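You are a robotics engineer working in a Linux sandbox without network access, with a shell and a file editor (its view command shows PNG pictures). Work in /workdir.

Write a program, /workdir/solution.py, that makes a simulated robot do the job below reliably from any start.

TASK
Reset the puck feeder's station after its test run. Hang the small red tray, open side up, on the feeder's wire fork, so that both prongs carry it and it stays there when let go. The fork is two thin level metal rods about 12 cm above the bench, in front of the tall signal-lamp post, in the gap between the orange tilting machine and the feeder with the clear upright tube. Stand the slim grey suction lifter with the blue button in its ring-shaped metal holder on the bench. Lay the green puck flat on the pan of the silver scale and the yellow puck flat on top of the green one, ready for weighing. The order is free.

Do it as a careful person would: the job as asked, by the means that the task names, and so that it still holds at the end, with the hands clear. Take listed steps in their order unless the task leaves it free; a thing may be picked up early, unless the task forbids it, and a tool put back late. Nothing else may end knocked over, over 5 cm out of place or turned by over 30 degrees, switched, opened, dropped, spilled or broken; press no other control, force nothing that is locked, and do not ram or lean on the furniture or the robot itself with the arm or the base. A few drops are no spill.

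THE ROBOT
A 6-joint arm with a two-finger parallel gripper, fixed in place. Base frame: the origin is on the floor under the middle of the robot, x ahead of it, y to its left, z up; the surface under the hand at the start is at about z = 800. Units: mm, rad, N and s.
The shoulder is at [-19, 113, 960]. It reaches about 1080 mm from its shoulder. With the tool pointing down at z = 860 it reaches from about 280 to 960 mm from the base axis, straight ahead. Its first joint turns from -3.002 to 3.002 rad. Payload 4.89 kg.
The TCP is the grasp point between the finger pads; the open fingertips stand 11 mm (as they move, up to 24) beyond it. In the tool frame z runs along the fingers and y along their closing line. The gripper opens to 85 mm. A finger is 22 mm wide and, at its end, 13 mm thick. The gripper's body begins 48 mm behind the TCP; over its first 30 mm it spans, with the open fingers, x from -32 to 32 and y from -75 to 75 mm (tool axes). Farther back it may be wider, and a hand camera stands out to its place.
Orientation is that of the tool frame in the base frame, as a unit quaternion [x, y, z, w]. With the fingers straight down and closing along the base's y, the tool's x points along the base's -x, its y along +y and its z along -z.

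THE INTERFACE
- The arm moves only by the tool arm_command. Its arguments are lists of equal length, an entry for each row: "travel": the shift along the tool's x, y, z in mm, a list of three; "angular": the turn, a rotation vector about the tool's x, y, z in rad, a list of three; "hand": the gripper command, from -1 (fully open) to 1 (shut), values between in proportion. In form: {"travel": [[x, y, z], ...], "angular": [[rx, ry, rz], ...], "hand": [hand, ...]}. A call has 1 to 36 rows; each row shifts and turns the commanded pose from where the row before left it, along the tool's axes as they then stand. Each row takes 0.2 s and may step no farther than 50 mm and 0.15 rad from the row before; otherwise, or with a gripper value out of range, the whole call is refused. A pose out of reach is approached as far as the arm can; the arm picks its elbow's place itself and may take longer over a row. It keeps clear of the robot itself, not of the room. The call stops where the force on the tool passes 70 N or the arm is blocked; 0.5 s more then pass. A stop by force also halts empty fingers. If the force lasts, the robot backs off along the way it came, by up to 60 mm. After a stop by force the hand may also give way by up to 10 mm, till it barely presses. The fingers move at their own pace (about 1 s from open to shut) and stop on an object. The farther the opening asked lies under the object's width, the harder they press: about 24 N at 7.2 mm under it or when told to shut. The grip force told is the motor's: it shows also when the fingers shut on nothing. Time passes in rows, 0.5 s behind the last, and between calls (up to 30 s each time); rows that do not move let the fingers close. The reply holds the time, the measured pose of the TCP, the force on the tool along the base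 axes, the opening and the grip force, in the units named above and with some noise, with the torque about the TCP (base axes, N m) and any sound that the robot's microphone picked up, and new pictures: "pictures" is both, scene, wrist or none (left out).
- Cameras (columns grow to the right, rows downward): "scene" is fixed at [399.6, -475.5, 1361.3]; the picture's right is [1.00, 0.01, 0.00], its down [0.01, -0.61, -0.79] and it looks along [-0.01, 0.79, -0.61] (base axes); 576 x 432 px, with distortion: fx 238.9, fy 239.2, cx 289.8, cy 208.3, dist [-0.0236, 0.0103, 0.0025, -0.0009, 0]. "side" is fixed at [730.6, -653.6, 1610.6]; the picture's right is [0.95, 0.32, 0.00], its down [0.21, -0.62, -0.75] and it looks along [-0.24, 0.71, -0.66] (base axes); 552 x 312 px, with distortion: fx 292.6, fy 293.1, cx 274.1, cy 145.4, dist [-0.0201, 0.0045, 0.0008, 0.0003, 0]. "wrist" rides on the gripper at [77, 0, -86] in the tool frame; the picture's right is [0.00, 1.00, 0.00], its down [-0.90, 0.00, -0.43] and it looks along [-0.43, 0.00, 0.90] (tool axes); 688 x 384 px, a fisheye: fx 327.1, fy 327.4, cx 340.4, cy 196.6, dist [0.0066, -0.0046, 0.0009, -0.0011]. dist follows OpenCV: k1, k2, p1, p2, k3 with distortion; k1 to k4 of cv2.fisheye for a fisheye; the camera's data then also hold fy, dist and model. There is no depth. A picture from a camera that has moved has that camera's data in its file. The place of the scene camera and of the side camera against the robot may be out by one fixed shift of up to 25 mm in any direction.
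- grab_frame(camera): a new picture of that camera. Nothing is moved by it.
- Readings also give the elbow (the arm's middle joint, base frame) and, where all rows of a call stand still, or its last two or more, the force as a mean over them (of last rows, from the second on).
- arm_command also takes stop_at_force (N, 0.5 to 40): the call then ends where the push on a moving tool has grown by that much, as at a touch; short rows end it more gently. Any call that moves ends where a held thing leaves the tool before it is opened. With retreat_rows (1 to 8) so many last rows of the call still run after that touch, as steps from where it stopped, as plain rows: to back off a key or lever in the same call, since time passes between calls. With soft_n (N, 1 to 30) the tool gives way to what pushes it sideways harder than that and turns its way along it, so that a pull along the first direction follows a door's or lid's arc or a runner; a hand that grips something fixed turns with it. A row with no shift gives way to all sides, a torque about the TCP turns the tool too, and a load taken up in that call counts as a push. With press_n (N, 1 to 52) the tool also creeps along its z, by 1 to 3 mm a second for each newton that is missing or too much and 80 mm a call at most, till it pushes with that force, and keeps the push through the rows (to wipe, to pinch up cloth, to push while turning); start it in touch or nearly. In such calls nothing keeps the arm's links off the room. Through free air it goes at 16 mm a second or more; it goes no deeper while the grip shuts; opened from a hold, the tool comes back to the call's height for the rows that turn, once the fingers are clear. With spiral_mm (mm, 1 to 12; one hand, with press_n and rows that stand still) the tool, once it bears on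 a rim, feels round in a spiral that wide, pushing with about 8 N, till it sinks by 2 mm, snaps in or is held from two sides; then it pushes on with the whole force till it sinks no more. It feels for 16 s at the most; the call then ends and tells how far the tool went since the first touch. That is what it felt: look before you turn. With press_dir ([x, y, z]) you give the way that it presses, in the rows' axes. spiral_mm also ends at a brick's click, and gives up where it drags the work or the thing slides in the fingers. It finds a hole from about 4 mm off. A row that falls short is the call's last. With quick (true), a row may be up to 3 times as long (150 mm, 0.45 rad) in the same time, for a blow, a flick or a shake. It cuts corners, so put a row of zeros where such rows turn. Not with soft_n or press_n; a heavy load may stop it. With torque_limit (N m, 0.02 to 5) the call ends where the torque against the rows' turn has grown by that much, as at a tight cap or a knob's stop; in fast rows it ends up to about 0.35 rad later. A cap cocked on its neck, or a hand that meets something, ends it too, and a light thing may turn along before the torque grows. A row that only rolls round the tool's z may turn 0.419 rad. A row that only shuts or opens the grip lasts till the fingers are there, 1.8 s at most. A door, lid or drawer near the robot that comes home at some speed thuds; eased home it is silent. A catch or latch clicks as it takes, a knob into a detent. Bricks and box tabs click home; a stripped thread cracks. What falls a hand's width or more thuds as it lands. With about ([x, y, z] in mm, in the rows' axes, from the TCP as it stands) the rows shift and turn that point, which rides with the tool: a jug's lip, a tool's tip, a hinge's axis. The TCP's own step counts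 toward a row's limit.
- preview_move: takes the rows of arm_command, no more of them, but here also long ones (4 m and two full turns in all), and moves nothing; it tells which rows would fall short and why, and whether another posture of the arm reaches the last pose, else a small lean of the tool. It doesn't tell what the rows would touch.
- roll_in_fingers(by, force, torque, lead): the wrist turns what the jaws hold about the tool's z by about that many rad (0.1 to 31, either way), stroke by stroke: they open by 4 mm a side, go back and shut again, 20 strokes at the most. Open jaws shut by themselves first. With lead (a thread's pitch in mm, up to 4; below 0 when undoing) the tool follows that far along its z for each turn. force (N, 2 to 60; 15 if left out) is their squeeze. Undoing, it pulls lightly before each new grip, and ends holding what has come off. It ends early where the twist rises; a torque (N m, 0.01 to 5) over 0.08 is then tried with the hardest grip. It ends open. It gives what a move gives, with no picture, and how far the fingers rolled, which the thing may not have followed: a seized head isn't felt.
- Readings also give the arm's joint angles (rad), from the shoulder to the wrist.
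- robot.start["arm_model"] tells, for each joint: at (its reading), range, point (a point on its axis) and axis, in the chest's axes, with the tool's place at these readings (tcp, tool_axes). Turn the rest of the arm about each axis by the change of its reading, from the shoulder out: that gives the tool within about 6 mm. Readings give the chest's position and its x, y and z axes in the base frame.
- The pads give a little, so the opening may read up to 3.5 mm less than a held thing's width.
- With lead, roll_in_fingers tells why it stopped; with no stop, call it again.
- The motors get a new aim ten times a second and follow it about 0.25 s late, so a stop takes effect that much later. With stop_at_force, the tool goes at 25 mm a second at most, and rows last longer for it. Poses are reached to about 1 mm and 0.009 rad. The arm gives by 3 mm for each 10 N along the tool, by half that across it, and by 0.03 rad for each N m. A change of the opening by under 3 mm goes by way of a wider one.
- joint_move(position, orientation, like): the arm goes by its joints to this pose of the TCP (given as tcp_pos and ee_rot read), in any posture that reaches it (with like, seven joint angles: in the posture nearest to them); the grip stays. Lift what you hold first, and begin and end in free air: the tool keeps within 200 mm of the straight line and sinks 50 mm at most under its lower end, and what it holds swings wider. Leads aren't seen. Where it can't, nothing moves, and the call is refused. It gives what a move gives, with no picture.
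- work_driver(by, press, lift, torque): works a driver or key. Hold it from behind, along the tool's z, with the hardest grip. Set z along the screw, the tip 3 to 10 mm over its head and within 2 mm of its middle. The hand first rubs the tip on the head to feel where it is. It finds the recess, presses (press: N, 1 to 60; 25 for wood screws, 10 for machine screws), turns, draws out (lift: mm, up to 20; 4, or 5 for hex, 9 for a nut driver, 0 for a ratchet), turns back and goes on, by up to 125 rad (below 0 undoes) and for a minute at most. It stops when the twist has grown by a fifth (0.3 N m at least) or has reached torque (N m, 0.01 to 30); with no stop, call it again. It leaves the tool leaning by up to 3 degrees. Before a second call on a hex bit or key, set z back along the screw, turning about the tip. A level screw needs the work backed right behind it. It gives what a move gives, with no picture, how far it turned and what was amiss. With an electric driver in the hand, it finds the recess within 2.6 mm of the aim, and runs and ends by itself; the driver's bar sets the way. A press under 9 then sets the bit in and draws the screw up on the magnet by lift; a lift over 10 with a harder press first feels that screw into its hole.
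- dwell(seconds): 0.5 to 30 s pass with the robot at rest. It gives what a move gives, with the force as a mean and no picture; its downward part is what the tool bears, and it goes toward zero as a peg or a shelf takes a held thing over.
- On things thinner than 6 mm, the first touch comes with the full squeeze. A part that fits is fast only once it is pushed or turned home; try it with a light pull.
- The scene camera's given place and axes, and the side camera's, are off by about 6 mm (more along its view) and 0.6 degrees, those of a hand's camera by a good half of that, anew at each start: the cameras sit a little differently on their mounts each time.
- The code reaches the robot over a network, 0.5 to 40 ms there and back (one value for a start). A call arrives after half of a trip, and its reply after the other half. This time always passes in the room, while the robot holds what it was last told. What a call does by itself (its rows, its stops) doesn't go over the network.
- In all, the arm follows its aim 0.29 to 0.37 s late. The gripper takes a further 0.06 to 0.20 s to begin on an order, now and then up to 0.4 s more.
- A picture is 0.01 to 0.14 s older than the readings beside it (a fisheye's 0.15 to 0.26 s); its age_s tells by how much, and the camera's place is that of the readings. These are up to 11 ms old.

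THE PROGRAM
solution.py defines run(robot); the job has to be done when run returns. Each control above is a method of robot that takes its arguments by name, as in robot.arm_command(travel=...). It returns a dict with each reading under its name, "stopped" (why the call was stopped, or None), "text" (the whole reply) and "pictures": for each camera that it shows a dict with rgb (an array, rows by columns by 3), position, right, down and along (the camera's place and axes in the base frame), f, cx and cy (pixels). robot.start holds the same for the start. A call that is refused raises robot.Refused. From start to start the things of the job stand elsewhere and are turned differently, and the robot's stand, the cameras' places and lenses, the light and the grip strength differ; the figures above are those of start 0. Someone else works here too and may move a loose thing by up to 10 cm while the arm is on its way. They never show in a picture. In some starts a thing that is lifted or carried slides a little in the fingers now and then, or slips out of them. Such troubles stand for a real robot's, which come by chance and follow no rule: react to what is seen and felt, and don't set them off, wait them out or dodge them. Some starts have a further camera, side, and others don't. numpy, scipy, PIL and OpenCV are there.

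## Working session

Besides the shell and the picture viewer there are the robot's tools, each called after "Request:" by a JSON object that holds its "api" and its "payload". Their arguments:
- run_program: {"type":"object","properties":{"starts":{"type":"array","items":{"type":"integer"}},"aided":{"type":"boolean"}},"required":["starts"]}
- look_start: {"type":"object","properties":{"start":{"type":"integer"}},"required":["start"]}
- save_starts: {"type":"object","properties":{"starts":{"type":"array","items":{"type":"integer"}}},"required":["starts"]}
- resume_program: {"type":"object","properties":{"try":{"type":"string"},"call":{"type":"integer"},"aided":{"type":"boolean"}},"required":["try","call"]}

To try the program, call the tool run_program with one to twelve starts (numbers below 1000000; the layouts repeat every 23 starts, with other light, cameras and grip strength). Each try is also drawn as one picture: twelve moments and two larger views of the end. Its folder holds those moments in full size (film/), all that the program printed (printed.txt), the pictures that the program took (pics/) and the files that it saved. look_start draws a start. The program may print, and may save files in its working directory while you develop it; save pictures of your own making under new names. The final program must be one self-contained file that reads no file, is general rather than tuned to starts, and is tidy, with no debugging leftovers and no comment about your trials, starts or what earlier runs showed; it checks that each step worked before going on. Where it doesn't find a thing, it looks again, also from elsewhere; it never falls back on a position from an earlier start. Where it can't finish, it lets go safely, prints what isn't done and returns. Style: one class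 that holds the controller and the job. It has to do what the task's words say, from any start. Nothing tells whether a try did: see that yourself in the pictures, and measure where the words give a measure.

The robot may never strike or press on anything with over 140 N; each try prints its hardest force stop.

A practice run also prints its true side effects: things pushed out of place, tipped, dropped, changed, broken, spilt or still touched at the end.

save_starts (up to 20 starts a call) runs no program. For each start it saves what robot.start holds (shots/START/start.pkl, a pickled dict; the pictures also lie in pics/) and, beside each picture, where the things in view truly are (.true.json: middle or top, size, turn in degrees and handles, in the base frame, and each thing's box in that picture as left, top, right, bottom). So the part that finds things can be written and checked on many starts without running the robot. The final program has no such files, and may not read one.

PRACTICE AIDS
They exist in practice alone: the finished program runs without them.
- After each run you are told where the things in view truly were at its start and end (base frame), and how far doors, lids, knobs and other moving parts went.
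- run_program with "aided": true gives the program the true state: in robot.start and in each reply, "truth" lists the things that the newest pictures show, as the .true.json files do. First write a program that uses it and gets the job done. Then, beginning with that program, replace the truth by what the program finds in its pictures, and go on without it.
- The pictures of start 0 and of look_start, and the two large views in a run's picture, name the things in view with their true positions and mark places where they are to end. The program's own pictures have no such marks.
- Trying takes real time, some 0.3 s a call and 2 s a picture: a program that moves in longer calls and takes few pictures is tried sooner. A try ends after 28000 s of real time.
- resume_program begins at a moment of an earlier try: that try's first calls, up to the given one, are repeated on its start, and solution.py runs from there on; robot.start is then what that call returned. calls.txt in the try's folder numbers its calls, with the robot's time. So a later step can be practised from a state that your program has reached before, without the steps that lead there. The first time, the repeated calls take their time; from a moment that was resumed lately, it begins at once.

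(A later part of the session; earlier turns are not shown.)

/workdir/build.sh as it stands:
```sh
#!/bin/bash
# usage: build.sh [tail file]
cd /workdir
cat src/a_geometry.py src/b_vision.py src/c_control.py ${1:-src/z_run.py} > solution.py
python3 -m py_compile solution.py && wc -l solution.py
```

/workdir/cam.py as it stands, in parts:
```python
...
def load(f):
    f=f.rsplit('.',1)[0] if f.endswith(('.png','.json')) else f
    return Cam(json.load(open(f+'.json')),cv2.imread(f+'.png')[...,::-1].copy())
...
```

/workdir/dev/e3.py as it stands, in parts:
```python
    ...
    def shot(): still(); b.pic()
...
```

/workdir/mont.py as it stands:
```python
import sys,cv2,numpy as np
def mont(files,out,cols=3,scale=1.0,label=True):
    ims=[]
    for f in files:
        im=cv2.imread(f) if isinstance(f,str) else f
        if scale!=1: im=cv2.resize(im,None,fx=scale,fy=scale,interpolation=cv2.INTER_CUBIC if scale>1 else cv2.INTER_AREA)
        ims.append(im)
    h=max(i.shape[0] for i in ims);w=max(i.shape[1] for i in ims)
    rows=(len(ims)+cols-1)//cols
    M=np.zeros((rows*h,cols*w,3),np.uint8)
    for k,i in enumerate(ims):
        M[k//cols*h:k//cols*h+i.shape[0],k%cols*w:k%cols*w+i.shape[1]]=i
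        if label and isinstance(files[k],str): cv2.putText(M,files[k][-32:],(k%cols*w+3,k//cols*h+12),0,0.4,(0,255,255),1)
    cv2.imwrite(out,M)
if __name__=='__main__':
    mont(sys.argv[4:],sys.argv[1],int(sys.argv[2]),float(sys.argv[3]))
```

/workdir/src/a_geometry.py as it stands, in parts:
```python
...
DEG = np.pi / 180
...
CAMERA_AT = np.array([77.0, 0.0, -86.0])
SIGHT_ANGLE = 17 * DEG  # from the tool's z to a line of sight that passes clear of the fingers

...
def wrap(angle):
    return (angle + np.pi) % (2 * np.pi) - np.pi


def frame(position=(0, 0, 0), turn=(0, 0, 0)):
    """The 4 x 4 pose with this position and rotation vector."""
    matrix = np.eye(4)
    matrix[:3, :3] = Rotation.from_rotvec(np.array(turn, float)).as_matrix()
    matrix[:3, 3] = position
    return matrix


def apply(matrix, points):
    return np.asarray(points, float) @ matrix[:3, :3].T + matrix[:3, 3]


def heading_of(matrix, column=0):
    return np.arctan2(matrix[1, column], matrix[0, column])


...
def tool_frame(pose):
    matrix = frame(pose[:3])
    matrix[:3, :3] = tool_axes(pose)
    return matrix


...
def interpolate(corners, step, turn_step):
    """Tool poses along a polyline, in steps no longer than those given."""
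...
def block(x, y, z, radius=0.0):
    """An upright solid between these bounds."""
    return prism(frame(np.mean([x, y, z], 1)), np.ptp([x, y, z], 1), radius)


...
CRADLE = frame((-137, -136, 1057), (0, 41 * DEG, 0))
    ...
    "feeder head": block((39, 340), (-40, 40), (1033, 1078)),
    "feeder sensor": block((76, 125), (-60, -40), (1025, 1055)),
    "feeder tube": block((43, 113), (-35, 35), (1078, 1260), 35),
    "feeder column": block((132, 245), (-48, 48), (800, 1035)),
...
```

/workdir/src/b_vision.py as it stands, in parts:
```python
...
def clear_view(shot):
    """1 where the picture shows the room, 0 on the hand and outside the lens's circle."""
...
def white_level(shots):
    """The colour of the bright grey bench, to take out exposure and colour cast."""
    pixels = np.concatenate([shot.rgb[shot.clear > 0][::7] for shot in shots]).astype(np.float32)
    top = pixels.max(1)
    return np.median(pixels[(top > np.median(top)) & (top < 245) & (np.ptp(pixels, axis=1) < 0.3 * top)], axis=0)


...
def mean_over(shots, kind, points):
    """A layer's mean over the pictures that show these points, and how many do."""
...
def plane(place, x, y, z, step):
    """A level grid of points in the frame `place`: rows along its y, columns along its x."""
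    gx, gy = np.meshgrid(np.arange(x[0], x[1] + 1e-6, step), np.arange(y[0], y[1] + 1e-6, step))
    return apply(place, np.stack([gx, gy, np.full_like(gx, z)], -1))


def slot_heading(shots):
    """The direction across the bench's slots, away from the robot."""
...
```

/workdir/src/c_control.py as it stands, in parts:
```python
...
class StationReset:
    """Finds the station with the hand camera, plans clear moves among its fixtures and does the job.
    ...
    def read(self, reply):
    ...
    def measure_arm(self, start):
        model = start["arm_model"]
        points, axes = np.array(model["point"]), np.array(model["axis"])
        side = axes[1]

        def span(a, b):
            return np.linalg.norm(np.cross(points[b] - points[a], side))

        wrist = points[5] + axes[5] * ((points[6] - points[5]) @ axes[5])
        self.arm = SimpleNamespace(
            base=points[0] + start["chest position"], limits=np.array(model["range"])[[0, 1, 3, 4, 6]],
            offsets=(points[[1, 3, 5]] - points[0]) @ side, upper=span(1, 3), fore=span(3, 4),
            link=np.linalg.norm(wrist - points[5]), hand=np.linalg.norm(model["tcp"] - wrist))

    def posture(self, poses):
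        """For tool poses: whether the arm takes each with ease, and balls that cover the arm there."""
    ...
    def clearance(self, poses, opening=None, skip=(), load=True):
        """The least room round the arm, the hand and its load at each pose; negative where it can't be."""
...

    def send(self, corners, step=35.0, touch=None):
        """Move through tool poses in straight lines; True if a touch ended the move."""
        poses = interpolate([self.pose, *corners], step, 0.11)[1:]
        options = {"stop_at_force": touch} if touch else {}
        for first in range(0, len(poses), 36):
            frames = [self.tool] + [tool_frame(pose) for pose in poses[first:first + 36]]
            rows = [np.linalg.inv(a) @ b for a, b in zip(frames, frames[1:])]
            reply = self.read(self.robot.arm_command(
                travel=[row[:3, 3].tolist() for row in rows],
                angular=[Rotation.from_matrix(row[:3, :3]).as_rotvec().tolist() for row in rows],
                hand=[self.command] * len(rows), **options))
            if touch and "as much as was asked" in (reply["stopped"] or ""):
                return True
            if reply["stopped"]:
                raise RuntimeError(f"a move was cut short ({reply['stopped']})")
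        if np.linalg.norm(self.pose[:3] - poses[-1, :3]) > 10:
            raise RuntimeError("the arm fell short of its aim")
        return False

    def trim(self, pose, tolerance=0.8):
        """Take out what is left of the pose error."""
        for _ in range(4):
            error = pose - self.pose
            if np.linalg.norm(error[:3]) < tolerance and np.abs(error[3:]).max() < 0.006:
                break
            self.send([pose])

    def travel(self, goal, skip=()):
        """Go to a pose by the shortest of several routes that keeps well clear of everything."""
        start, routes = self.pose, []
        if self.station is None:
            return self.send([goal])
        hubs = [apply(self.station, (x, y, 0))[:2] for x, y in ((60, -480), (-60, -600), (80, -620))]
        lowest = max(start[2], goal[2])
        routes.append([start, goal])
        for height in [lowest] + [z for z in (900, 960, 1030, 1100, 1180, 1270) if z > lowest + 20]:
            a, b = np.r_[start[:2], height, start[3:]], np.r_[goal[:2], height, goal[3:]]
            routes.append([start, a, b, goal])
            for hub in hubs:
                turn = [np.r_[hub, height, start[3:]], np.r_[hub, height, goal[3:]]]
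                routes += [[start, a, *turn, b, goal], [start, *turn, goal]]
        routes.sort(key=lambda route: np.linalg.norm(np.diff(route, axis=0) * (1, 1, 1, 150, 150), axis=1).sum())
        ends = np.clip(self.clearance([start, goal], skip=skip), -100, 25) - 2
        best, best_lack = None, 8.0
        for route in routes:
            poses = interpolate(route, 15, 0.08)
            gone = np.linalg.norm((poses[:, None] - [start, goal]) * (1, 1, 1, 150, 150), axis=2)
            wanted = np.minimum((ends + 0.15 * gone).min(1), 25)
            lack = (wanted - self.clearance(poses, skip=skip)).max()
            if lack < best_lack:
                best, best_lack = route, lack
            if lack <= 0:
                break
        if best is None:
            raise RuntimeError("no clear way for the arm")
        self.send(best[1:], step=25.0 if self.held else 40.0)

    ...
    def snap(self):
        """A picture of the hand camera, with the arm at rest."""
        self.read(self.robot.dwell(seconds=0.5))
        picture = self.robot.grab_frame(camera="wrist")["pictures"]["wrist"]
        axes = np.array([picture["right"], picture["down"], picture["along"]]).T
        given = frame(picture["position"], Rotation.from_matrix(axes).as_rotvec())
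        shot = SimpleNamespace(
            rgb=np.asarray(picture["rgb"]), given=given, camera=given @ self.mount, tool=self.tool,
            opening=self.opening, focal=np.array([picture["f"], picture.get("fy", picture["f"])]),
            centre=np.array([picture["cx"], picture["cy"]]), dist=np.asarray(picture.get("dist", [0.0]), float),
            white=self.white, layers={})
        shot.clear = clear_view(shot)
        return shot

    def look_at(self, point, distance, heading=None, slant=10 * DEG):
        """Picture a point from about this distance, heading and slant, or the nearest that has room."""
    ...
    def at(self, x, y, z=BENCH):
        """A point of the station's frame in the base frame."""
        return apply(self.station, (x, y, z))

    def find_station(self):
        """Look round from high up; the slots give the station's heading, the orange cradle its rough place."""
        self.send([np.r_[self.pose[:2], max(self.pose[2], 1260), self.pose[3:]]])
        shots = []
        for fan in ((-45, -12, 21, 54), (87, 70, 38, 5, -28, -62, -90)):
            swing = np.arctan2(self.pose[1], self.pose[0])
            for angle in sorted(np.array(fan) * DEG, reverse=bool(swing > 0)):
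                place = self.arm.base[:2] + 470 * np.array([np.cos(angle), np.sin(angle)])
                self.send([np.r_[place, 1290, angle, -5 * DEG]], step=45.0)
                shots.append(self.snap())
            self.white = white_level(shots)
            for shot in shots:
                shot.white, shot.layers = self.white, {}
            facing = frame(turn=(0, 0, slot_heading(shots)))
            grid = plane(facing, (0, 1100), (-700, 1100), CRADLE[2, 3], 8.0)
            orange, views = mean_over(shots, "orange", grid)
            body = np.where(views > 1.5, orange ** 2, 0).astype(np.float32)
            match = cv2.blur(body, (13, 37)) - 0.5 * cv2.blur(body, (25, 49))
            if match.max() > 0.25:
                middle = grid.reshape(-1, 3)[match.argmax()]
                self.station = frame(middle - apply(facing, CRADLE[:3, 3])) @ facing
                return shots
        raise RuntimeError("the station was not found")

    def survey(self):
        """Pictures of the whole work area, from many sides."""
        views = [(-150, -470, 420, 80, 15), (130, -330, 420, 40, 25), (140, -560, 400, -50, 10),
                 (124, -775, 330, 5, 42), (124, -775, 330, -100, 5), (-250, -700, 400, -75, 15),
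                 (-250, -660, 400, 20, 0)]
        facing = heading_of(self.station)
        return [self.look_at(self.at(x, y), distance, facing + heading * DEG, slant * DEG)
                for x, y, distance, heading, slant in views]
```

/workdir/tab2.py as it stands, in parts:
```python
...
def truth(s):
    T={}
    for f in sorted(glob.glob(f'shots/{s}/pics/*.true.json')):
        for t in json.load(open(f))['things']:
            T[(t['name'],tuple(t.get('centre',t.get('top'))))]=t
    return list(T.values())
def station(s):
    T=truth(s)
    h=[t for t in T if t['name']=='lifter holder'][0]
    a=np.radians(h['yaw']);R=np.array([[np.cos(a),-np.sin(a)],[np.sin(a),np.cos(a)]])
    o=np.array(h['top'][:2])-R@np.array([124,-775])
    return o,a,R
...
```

Request:
{"api": "resume_program", "payload": {"try": "008_start1", "call": 14, "aided": true}}

```text
start 1: the program ran to its end; ended at 26 s after 6 calls; force stops 0; side effects: none; picture: runs/009_start1/film.png
truly, at the start (base frame, mm): catch tray middle [393.0, 383.0, 817.0], turned 167.0 degrees; tray fork under the feeder outlet top [75.0, 789.0, 925.0], turned 45.0 degrees; suction lifter middle [639.0, 488.0, 864.0], turned -55.0 degrees; lifter holder top [711.0, 329.0, 842.0], turned 45.0 degrees; puck middle [545.0, 681.0, 810.0], turned -155.0 degrees; bench scale pan top [406.0, 82.0, 818.0], turned 45.0 degrees; puck middle [443.0, 709.0, 810.0], turned 155.0 degrees; bench scale tare button middle [518.0, 47.0, 819.0], slid to -0.0 (shut 0.0, open 2.0); square block middle [579.0, 156.0, 814.0], turned 50.0 degrees; square block middle [535.0, 200.0, 814.0], turned 56.0 degrees; bench scale middle [419.0, 69.0, 809.0], turned 45.0 degrees; square block middle [622.0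, 199.0, 814.0], turned 37.0 degrees; square block middle [578.0, 243.0, 814.0], turned 42.0 degrees
truly, at the end (base frame, mm): catch tray middle [393.0, 383.0, 817.0], turned 167.0 degrees; tray fork under the feeder outlet top [75.0, 789.0, 925.0], turned 45.0 degrees; suction lifter middle [639.0, 488.0, 864.0], turned -55.0 degrees; lifter holder top [711.0, 329.0, 842.0], turned 45.0 degrees; puck middle [545.0, 681.0, 810.0], turned -155.0 degrees; bench scale pan top [406.0, 82.0, 818.0], turned 45.0 degrees; puck middle [443.0, 709.0, 810.0], turned 155.0 degrees
truly, parts that move: bench scale tare button slides from 0 (shut) to 2 (open) mm: -0 at the start, -0 to -0 on the way, -0 at the end; orange cradle turns from -45 (shut) to 45 (open) degrees: 41 at the start, 41 to 41 on the way, 41 at the end
clock: 15.7
tcp_pos: [170.6, -422.2, 1290.0]
ee_rot: [0.609, 0.791, 0.028, -0.036]
wrist_force: [0.5, 0.2, 0.0]
moment: [0.01, -0.03, -0.02]
width: 85.3
finger_force: 0.0
joint angles: [-1.611, -0.051, 0.0, 1.213, 1.077, 1.597, -0.297]
elbow: [68.8, 20.4, 1383.5]
out of reach, approached as far as the arm can: row 7 (row 7: the arm would meet the robot's body; short by 38.0 mm and 0.087 rad)
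joints allow a turn about the tool's z of: [3.316, -2.618]
chest position: [0.0, 0.0, 960.1]
chest axes: [[1.0, -0.0001, 0.0], [0.0001, 1.0, 0.0], [0.0, 0.0, 1.0]]
[ 1.70600000e+02 -4.22200000e+02  1.29000000e+03 -1.31226681e+00
 -9.13066568e-02]
-12 1290 [520. -98.] [ 5.1860e+02 -1.0120e+02  1.2889e+03 -2.2000e-01 -9.0000e-02]
-12 1200 [520. -98.] [ 5.194e+02 -9.840e+01  1.200e+03 -2.100e-01 -9.000e-02]
-30 1290 [ 467. -235.] [ 4.6880e+02 -2.3430e+02  1.2875e+03 -5.2000e-01 -9.0000e-02]
-30 1200 [ 467. -235.] [ 4.6580e+02 -2.3530e+02  1.2023e+03 -5.3000e-01 -9.0000e-02]
-45 1290 [ 392. -332.] [ 3.9130e+02 -3.3390e+02  1.2878e+03 -7.8000e-01 -8.0000e-02]
-45 1200 [ 392. -332.] [ 3.9290e+02 -3.3010e+02  1.1991e+03 -7.8000e-01 -9.0000e-02]
```

```bash
cd /workdir; cat > dev/lib.py <<'E'
import sys,pickle,types,numpy as np,cv2,json,glob
sys.path.insert(0,'/workdir')
def build(*extra):
    src=''.join(open('/workdir/src/'+f).read() for f in ('a_geometry.py','b_vision.py','c_control.py')+extra)
    m=types.ModuleType('sol'); exec(compile(src,'sol','exec'),m.__dict__); return m
from mont import mont
def bgr(s): return s.rgb[...,::-1].copy()
E
python3 - <<'E'
import sys; sys.path.insert(0,'dev')
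from lib import *
A,B,F,st=pickle.load(open('runs/008_start2/survey.pkl','rb'))
mont([bgr(s) for s in A+B+F[:2]],'pics/m.png',3,0.85)
E
```

```text
(no output)
```

View /workdir/pics/m.png

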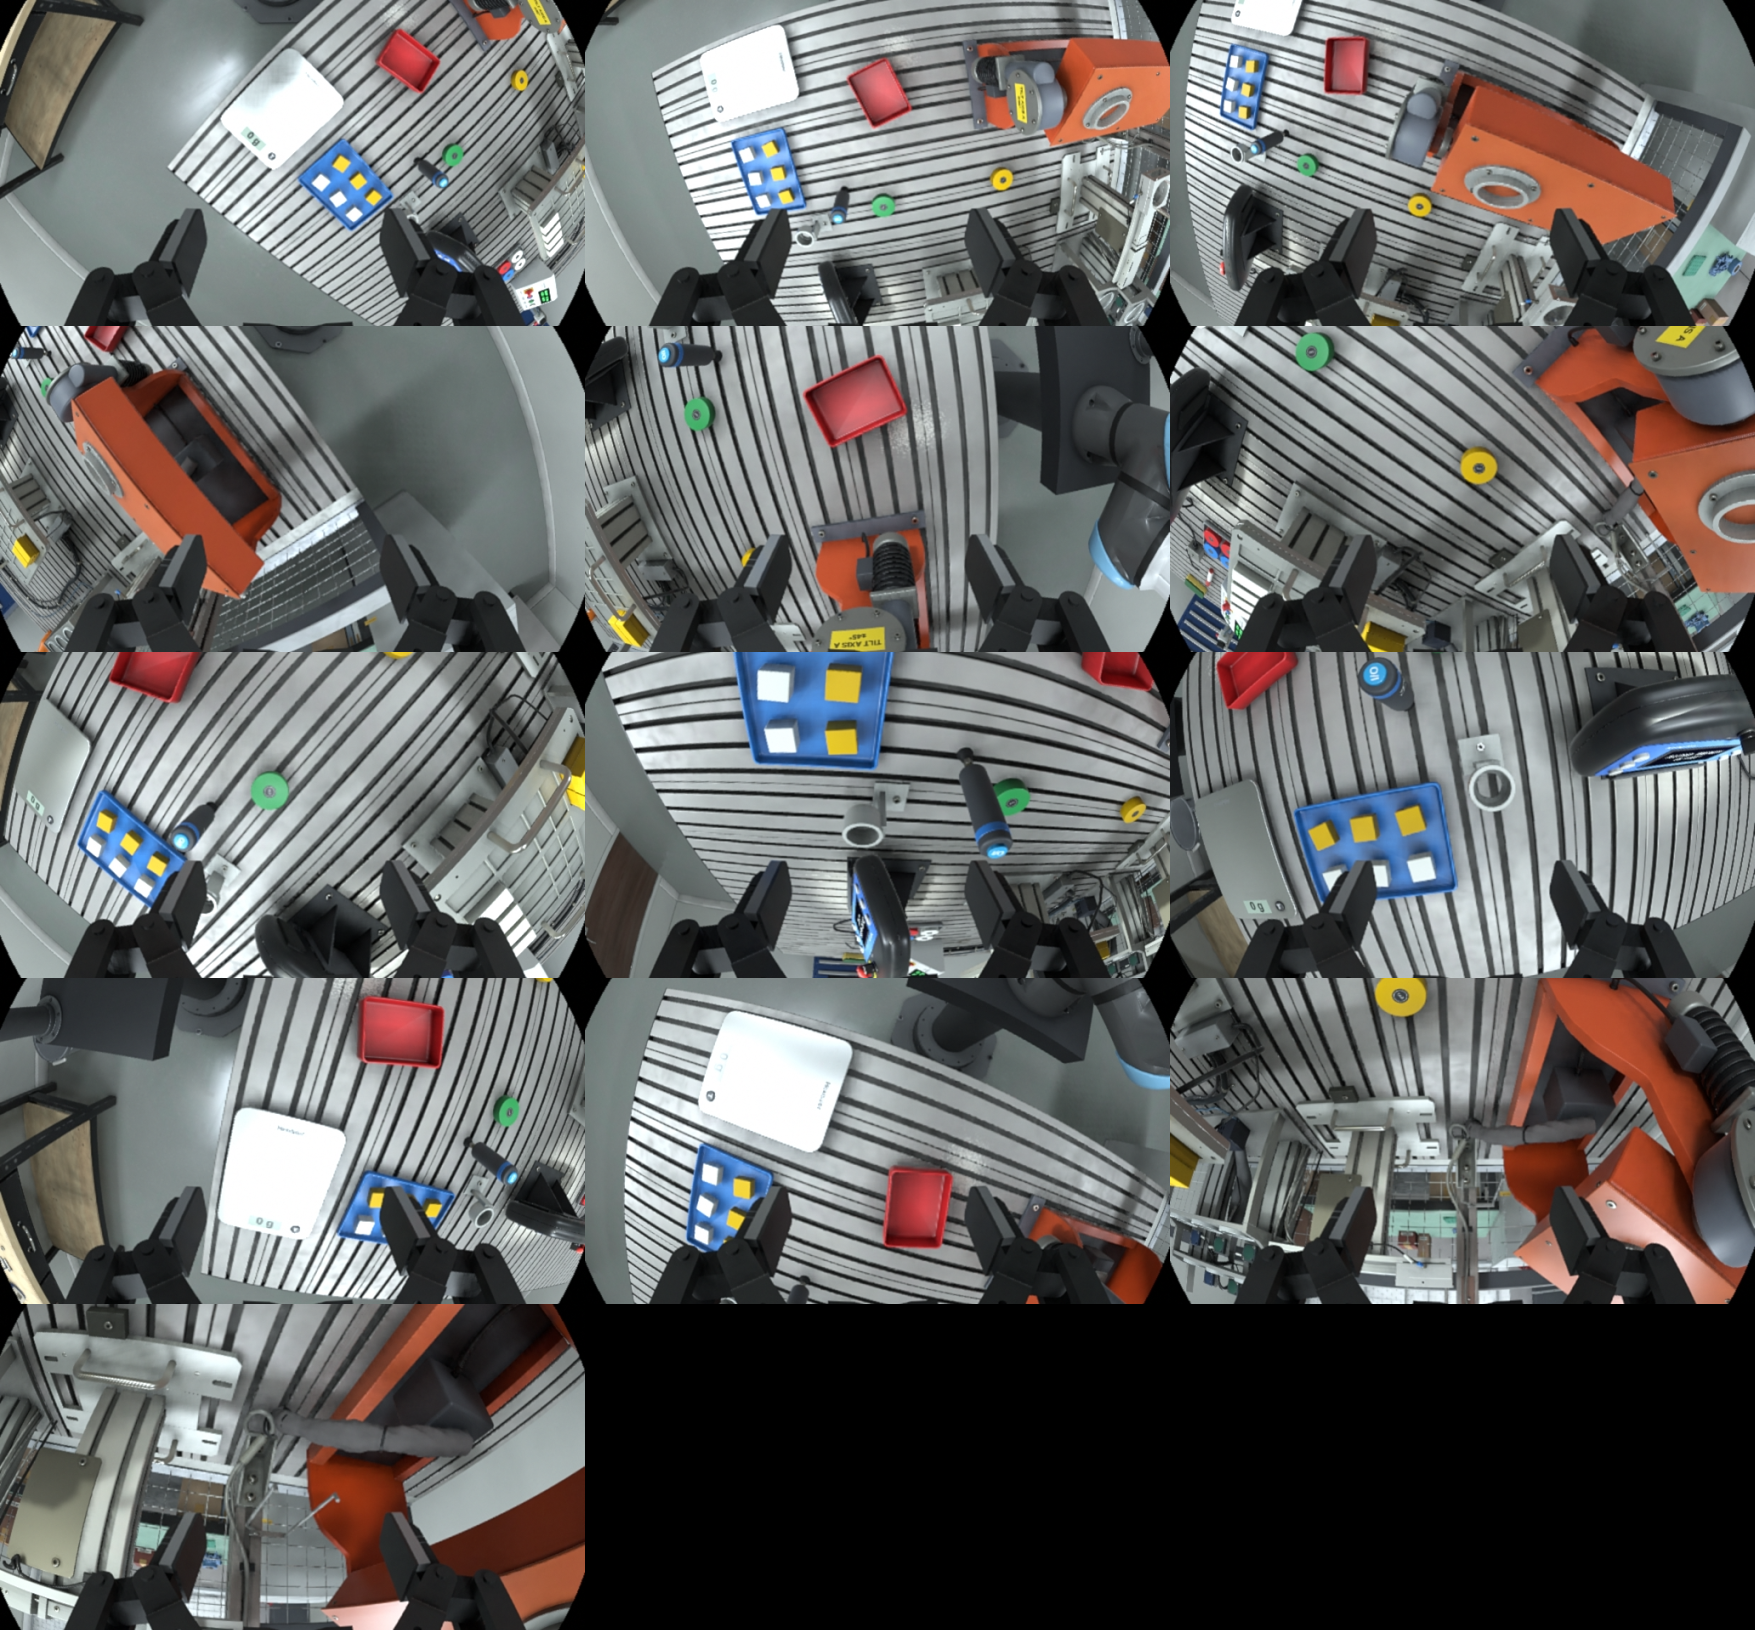

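```bash
cd /workdir; cat > dev/e5.py <<'E'
import sys; sys.path.insert(0,'dev')
from lib import *
import tab2
S=build()
class R:
    def __init__(s,st): s.start=st
    def dwell(s,**k): return s.start
    def grab_frame(s,**k): return s.start
for n in range(0,40):
    st=pickle.load(open(f'shots/{n}/start.pkl','rb'))
    j=S.StationReset(R(st)); sh=j.snap(); sh.white=S.white_level([sh])
    o,a,Rm=tab2.station(n)
    T=tab2.truth(n)
    pan=[t for t in T if t['name']=='bench scale pan']
    ang=lambda p: int(np.degrees(np.arctan2(p[1],p[0]-60)))
    if n<23: print(n,int(np.degrees(a)),'err %.2f'%np.degrees(S.slot_heading([sh])-a),'start',np.round(st['tcp_pos']).astype(int),'pan',[(ang(t['top']),t['top'][:2]) for t in pan],'fork',ang(o),'cam',np.round(st['pictures']['scene']['position']).astype(int))
    else: print('%.2f'%np.degrees(S.slot_heading([sh])-a),end=' ')
E
python3 dev/e5.py
```

```text
0 0 err -0.04 start [ 354  368 1221] pan [(-40, [345.0, -245.0])] fork 42 cam [ 400 -476 1361]
1 45 err -0.02 start [ 530  105 1233] pan [(13, [406.0, 82.0])] fork 88 cam [ 396 -623 1366]
2 0 err -0.04 start [ 500 -253 1196] pan [(-45, [395.0, -339.0])] fork 37 cam [ 234 -632 1519]
3 -45 err -0.13 start [ 533    4 1198] pan [(-56, [285.0, -344.0])] fork -4 cam [ 401 -633 1514]
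4 -45 err -0.52 start [ 551 -102 1175] pan [(-76, [156.0, -402.0])] fork -5 cam [ 400 -634 1514]
5 -45 err 0.06 start [ 494 -264 1229] pan [(-46, [335.0, -294.0])] fork -4 cam [ 413 -497 1512]
6 0 err -0.11 start [ 553  -94 1168] pan [(-16, [445.0, -113.0])] fork 42 cam [ 412 -479 1363]
7 -45 err -0.03 start [ 308 -361 1219] pan [(-75, [168.0, -411.0])] fork -10 cam [ 401 -640 1511]
8 0 err -0.23 start [ 534 -172 1207] pan [(-11, [395.0, -67.0])] fork 42 cam [ 403 -475 1362]
9 0 err -0.14 start [ 494 -264 1187] pan [(-14, [395.0, -88.0])] fork 42 cam [ 408  630 1518]
10 0 err -0.34 start [ 497   22 1167] pan [(-26, [345.0, -141.0])] fork 42 cam [ 414 -630 1361]
11 0 err -0.29 start [ 496 -262 1186] pan [(-52, [345.0, -377.0])] fork 36 cam [ 230  483 1516]
12 45 err -0.23 start [ 327  407 1205] pan [(23, [359.0, 129.0])] fork 93 cam [ 392  642 1351]
13 -45 err 0.33 start [ 559  -38 1161] pan [(-53, [330.0, -370.0])] fork -9 cam [ 401 -635 1513]
14 -45 err 0.23 start [ 488 -275 1201] pan [(-54, [268.0, -291.0])] fork -5 cam [ 398 -635 1513]
15 0 err 0.04 start [ 475 -112 1250] pan [(-12, [345.0, -62.0])] fork 49 cam [ 222 -626 1520]
16 0 err 0.03 start [ 518  214 1179] pan [(-22, [357.0, -122.0])] fork 42 cam [ 414 -628 1363]
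17 45 err 0.03 start [ 429  215 1222] pan [(50, [254.0, 234.0])] fork 93 cam [ 397  511 1352]
18 0 err -0.03 start [ 471   55 1242] pan [(-27, [345.0, -149.0])] fork 47 cam [ 398 -473 1364]
19 45 err -0.23 start [ 205  427 1240] pan [(32, [320.0, 168.0])] fork 88 cam [ 393  497 1510]
20 0 err 0.23 start [ 551 -104 1153] pan [(-32, [395.0, -212.0])] fork 42 cam [ 233 -629 1521]
21 0 err 0.05 start [ 399  244 1178] pan [(18, [345.0, 94.0])] fork 51 cam [ 402 -472 1369]
22 0 err -0.20 start [ 583  -83 1152] pan [(-35, [345.0, -203.0])] fork 42 cam [ 409 -630 1519]
0.02 0.08 0.36 0.00 -0.07 -0.23 0.31 0.08 0.25 0.18 -0.24 0.24 -0.10 0.12 -0.09 0.07 -0.31 
```

```bash
cd /workdir; ls shots/*/pics/*side.png | head -30 | tr '\n' ' '; python3 mont.py pics/m.png 3 1.0 $(ls shots/{0,3,4,7,9,12,13,14,26,27,30}/pics/*side.png 2>/dev/null | head -6)
```

```text
shots/0/pics/000_side.png shots/1/pics/000_side.png shots/10/pics/000_side.png shots/11/pics/000_side.png shots/12/pics/000_side.png shots/13/pics/000_side.png shots/14/pics/000_side.png shots/15/pics/000_side.png shots/16/pics/000_side.png shots/17/pics/000_side.png shots/18/pics/000_side.png shots/19/pics/000_side.png shots/2/pics/000_side.png shots/20/pics/000_side.png shots/21/pics/000_side.png shots/22/pics/000_side.png shots/23/pics/000_side.png shots/24/pics/000_side.png shots/25/pics/000_side.png shots/26/pics/000_side.png shots/27/pics/000_side.png shots/28/pics/000_side.png shots/29/pics/000_side.png shots/3/pics/000_side.png shots/30/pics/000_side.png shots/31/pics/000_side.png shots/32/pics/000_side.png shots/33/pics/000_side.png shots/34/pics/000_side.png shots/35/pics/000_side.png 
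```

View /workdir/pics/m.png

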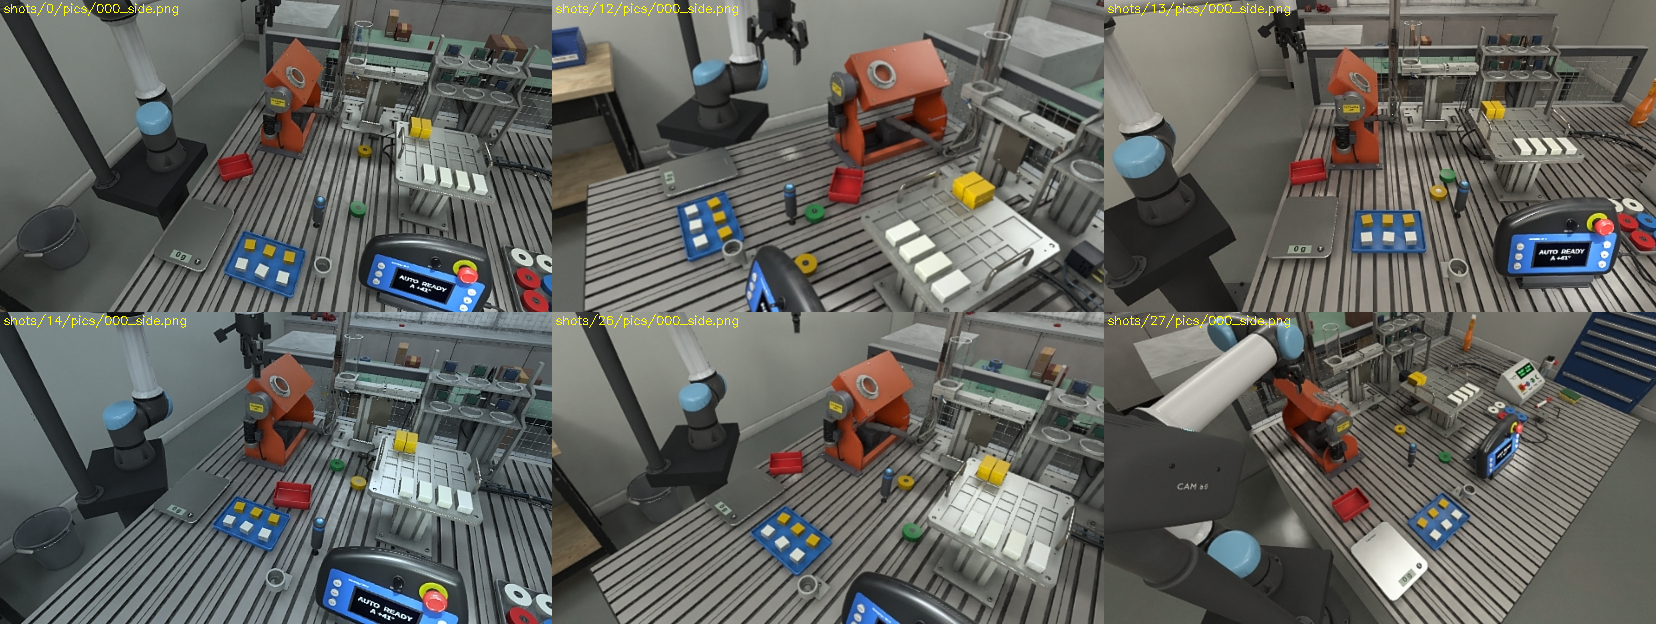

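```bash
cd /workdir; cat > dev/t0.py <<'E'


def run(robot):
    import re
    j=StationReset(robot)
    for r in (300,400,500,650):
      out=[]
      for z in (830,950,1100,1200,1290):
        P=[np.r_[60+r*np.cos(a),r*np.sin(a),z,a,0] for a in np.arange(-20,-125,-3)*DEG]
        fr=[j.tool]+[tool_frame(p) for p in P]
        rows=[np.linalg.inv(a)@b for a,b in zip(fr,fr[1:])]
        try:
            rep=robot.preview_move(travel=[x[:3,3].tolist() for x in rows],angular=[Rotation.from_matrix(x[:3,:3]).as_rotvec().tolist() for x in rows],hand=[-1]*len(rows))
        except robot.Refused as e: print(e); continue
        m=re.search(r'row (\d+)',rep['text'])
        if r==300 and z in(830,1290): print(rep.keys(),rep['text'][:400])
        out.append((z,-20-3*(int(m.group(1))-1) if m else None))
      print(r,out)
E
./build.sh dev/t0.py
```

```text
595 solution.py
```

Request:
{"api": "run_program", "payload": {"starts": [4], "aided": true}}

```text
start 4: the program ran to its end; ended at 0 s after 20 calls; force stops 0; side effects: none; picture: runs/010_start4/film.png
truly, at the start (base frame, mm): catch tray middle [334.0, -263.0, 817.0], turned 41.0 degrees; tray fork under the feeder outlet top [860.0, -75.0, 925.0], turned -45.0 degrees; suction lifter middle [552.0, -493.0, 864.0], turned -96.0 degrees; lifter holder top [400.0, -710.0, 842.0], turned -45.0 degrees; puck middle [600.0, -647.0, 810.0], turned 75.0 degrees; bench scale pan top [156.0, -402.0, 818.0], turned -45.0 degrees; puck middle [764.0, -447.0, 810.0], turned -162.0 degrees; orange cradle middle [667.0, -74.0, 1057.0], turned to 41.0 degrees (shut -45.0, open 45.0)
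truly, at the end (base frame, mm): catch tray middle [334.0, -263.0, 817.0], turned 41.0 degrees; tray fork under the feeder outlet top [860.0, -75.0, 925.0], turned -45.0 degrees; suction lifter middle [552.0, -493.0, 864.0], turned -96.0 degrees; lifter holder top [400.0, -710.0, 842.0], turned -45.0 degrees; puck middle [600.0, -647.0, 810.0], turned 75.0 degrees; bench scale pan top [156.0, -402.0, 818.0], turned -45.0 degrees; puck middle [764.0, -447.0, 810.0], turned -162.0 degrees; orange cradle middle [667.0, -74.0, 1057.0], turned to 41.0 degrees (shut -45.0, open 45.0)
truly, parts that move: orange cradle turns from -45 (shut) to 45 (open) degrees: 41 at the start, 41 to 41 on the way, 41 at the end
dict_keys(['stopped', 'text', 'would fall short', 'truth', 'pictures']) would fall short: row 23, 24, 25, 26, 27, 28, 29, 30, 31, 32, 33, 34, 35 (row 23: the arm would meet the robot's body; short by 4.0 mm and 0.017 rad; no clear posture reaches the last pose from here)
dict_keys(['stopped', 'text', 'would fall short', 'truth', 'pictures']) would fall short: row 10, 11, 12, 13, 14, 15, 16, 17, 18, 19, 20, 21, 22, 23, 24, 25, 26, 27, 28, 29, 30, 31, 32, 33, 34, 35 (row 10: the arm would meet the robot's body; short by 15.0 mm and 0.052 rad; no clear posture reaches the last pose from here; it does with the tool turned by [0.436, -0.279, 0.0] rad about the base axes)
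300 [(830, -86), (950, -86), (1100, -86), (1200, -83), (1290, -47)]
400 [(830, -89), (950, -89), (1100, -89), (1200, -89), (1290, -71)]
500 [(830, -98), (950, -101), (1100, -101), (1200, -95), (1290, -80)]
650 [(830, -101), (950, -98), (1100, -98), (1200, -98), (1290, -101)]
```

```bash
cd /workdir; python3 - <<'E'
import re
p='src/c_control.py'; s=open(p).read()
old=s[s.index('    def find_station(self):'):s.index('    def survey(self):')]
new='''    def find_station(self):
        """Look round from high up; the slots give the station's heading, the orange cradle its rough place."""
        self.send([np.r_[self.pose[:2], max(self.pose[2], LOOKOUT_HEIGHT), self.pose[3:]]])
        shots = [self.snap()]
        swing = np.arctan2(self.pose[1], self.pose[0])
        for fan in ((-18, 8, 34), (-32, -5, 21, 48)):
            facing = swing + wrap(2 * (slot_heading(shots) - swing)) / 2
            for angle in sorted(facing + np.array(fan) * DEG, reverse=bool(self.pose[3] > facing)):
                place = self.arm.base[:2] + 470 * np.array([np.cos(angle), np.sin(angle)])
                pose = np.r_[place, LOOKOUT_HEIGHT, angle, -5 * DEG]
                if self.reaches([pose]):
                    self.send([pose], step=45.0)
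                    shots.append(self.snap())
            grid = plane(frame(turn=(0, 0, facing)), (0, 1100), (-700, 1100), CRADLE[2, 3], 8.0)
            orange, views = mean_over(shots, "orange", grid)
            body = np.where(views > 1.5, orange ** 2, 0).astype(np.float32)
            match = cv2.blur(body, (13, 37)) - 0.5 * cv2.blur(body, (25, 49))
            if match.max() > 0.25:
                turned = frame(turn=(0, 0, facing))
                self.station = frame(grid.reshape(-1, 3)[match.argmax()] - apply(turned, CRADLE[:3, 3])) @ turned
                return shots
        raise RuntimeError("the station was not found")

'''
s=s.replace(old,new)
old=s[s.index('    def send(self'):s.index('    def trim(self')]
new='''    def rows(self, poses):
        frames = [self.tool] + [tool_frame(pose) for pose in poses]
        steps = [np.linalg.inv(a) @ b for a, b in zip(frames, frames[1:])]
        return {"travel": [step[:3, 3].tolist() for step in steps], "hand": [self.command] * len(steps),
                "angular": [Rotation.from_matrix(step[:3, :3]).as_rotvec().tolist() for step in steps]}

    def reaches(self, corners):
        """Whether the robot itself lets the arm follow these poses."""
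        poses = interpolate([self.pose, *corners], 150, 0.6)[1:37]
        return "row" not in str(self.robot.preview_move(**self.rows(poses)).get("would fall short"))

    def send(self, corners, step=35.0, touch=None):
        """Move through tool poses in straight lines; True if a touch ended the move."""
        poses = interpolate([self.pose, *corners], step, 0.11)[1:]
        options = {"stop_at_force": touch} if touch else {}
        for first in range(0, len(poses), 36):
            reply = self.read(self.robot.arm_command(**self.rows(poses[first:first + 36]), **options))
            if touch and "as much as was asked" in (reply["stopped"] or ""):
                return True
            if reply["stopped"]:
                raise RuntimeError(f"a move was cut short ({reply['stopped']})")
        if np.linalg.norm(self.pose[:3] - poses[-1, :3]) > 10:
            raise RuntimeError("the arm fell short of its aim")
        return False

'''
s=s.replace(old,new)
s=s.replace('''        if self.station is None:
            return self.send([goal])
''','')
s=s.replace("if lack < best_lack:\n                best, best_lack = route, lack\n            if lack <= 0:","if lack < best_lack and self.reaches(route[1:]):\n                best, best_lack = route, lack\n            if best_lack <= 0:")
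s=s.replace("""        shot.clear = clear_view(shot)
        return shot""","""        shot.clear = clear_view(shot)
        if self.white is None:
            self.white = shot.white = white_level([shot])
        return shot""")
s=s.replace("""            link=np.linalg.norm(wrist - points[5]), hand=np.linalg.norm(model["tcp"] - wrist))
""","""            link=np.linalg.norm(wrist - points[5]), hand=np.linalg.norm(model["tcp"] - wrist))
        self.arm.limits[0] = np.clip(self.arm.limits[0], -MAST_SWING, np.pi)
""")
open(p,'w').write(s)
p='src/a_geometry.py'; s=open(p).read()
s=s.replace("SIGHT_ANGLE =","LOOKOUT_HEIGHT = 1270.0\nMAST_SWING = 108 * DEG  # of the first joint, to the right, where the arm meets the mast on its stand\nSIGHT_ANGLE =")
s=s.replace('''    "feeder sensor": block((76, 125), (-60, -40), (1025, 1055)),\n''','''    "feeder sensor": block((88, 125), (-58, -40), (1030, 1055)),\n''')
open(p,'w').write(s)
E
cat > dev/t1.py <<'E'


def run(robot):
    import pickle,time
    T={}
    g=robot.grab_frame
    def grab(**k):
        r=g(**k)
        for t in r.get('truth') or []: T[t['name']]=t
        return r
    robot.grab_frame=grab
    j=StationReset(robot)
    A=j.find_station(); rough=j.station.copy(); B=j.survey()
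    h=T['lifter holder']; t=frame(turn=(0,0,h['yaw']*DEG))
    j.station=frame(np.r_[h['top'][:2],0]-apply(t,(124,-775,0)))@t
    print('rough err',np.round((np.linalg.inv(j.station)@rough)[:2,3]))
    F=[]
    a=heading_of(j.station)
    for x,y,z,h,l in((110,-230,1000,115,40),(75,-170,1000,110,35),(45,-150,1000,92,36)):
        try:
            j.travel(np.r_[j.at(x,y,z),a+h*DEG,l*DEG]); F.append(j.snap())
        except RuntimeError as e: print(x,y,e)
    for s in A+B+F: s.layers={}
    pickle.dump((A,B,F,rough),open('survey.pkl','wb'))
E
./build.sh dev/t1.py
cat >> dev/lib.py <<'E'
import tab2
def fake(S,n):
    class R:
        def __init__(s,st): s.start=st
        def dwell(s,**k): return s.start
        def grab_frame(s,**k): return s.start
        def preview_move(s,**k): return {}
    j=S.StationReset(R(pickle.load(open(f'/workdir/shots/{n}/start.pkl','rb'))))
    o,a,_=tab2.station(n); j.station=S.frame(np.r_[o,0],(0,0,a)); return j
E
python3 - <<'E'
import sys; sys.path.insert(0,'dev')
from lib import *
S=build(); D=np.pi/180
for n in (0,1,4,11,12,21):
    j=fake(S,n); a=S.heading_of(j.station)
    print(n,np.round(j.clearance([np.r_[j.at(x,y,z),a+h*D,l*D] for x,y,z,h,l in((110,-230,1000,115,40),(75,-170,1000,110,35),(45,-150,1000,92,36),(47,-40,966,93,38))])))
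E
```

```text
609 solution.py
0 [42. 42. 24.  6.]
1 [42. 42. 24.  6.]
4 [42. 42. 24.  6.]
11 [42. 42. 24.  6.]
12 [42. 42. 24.  6.]
21 [42. 42. 24.  6.]
```

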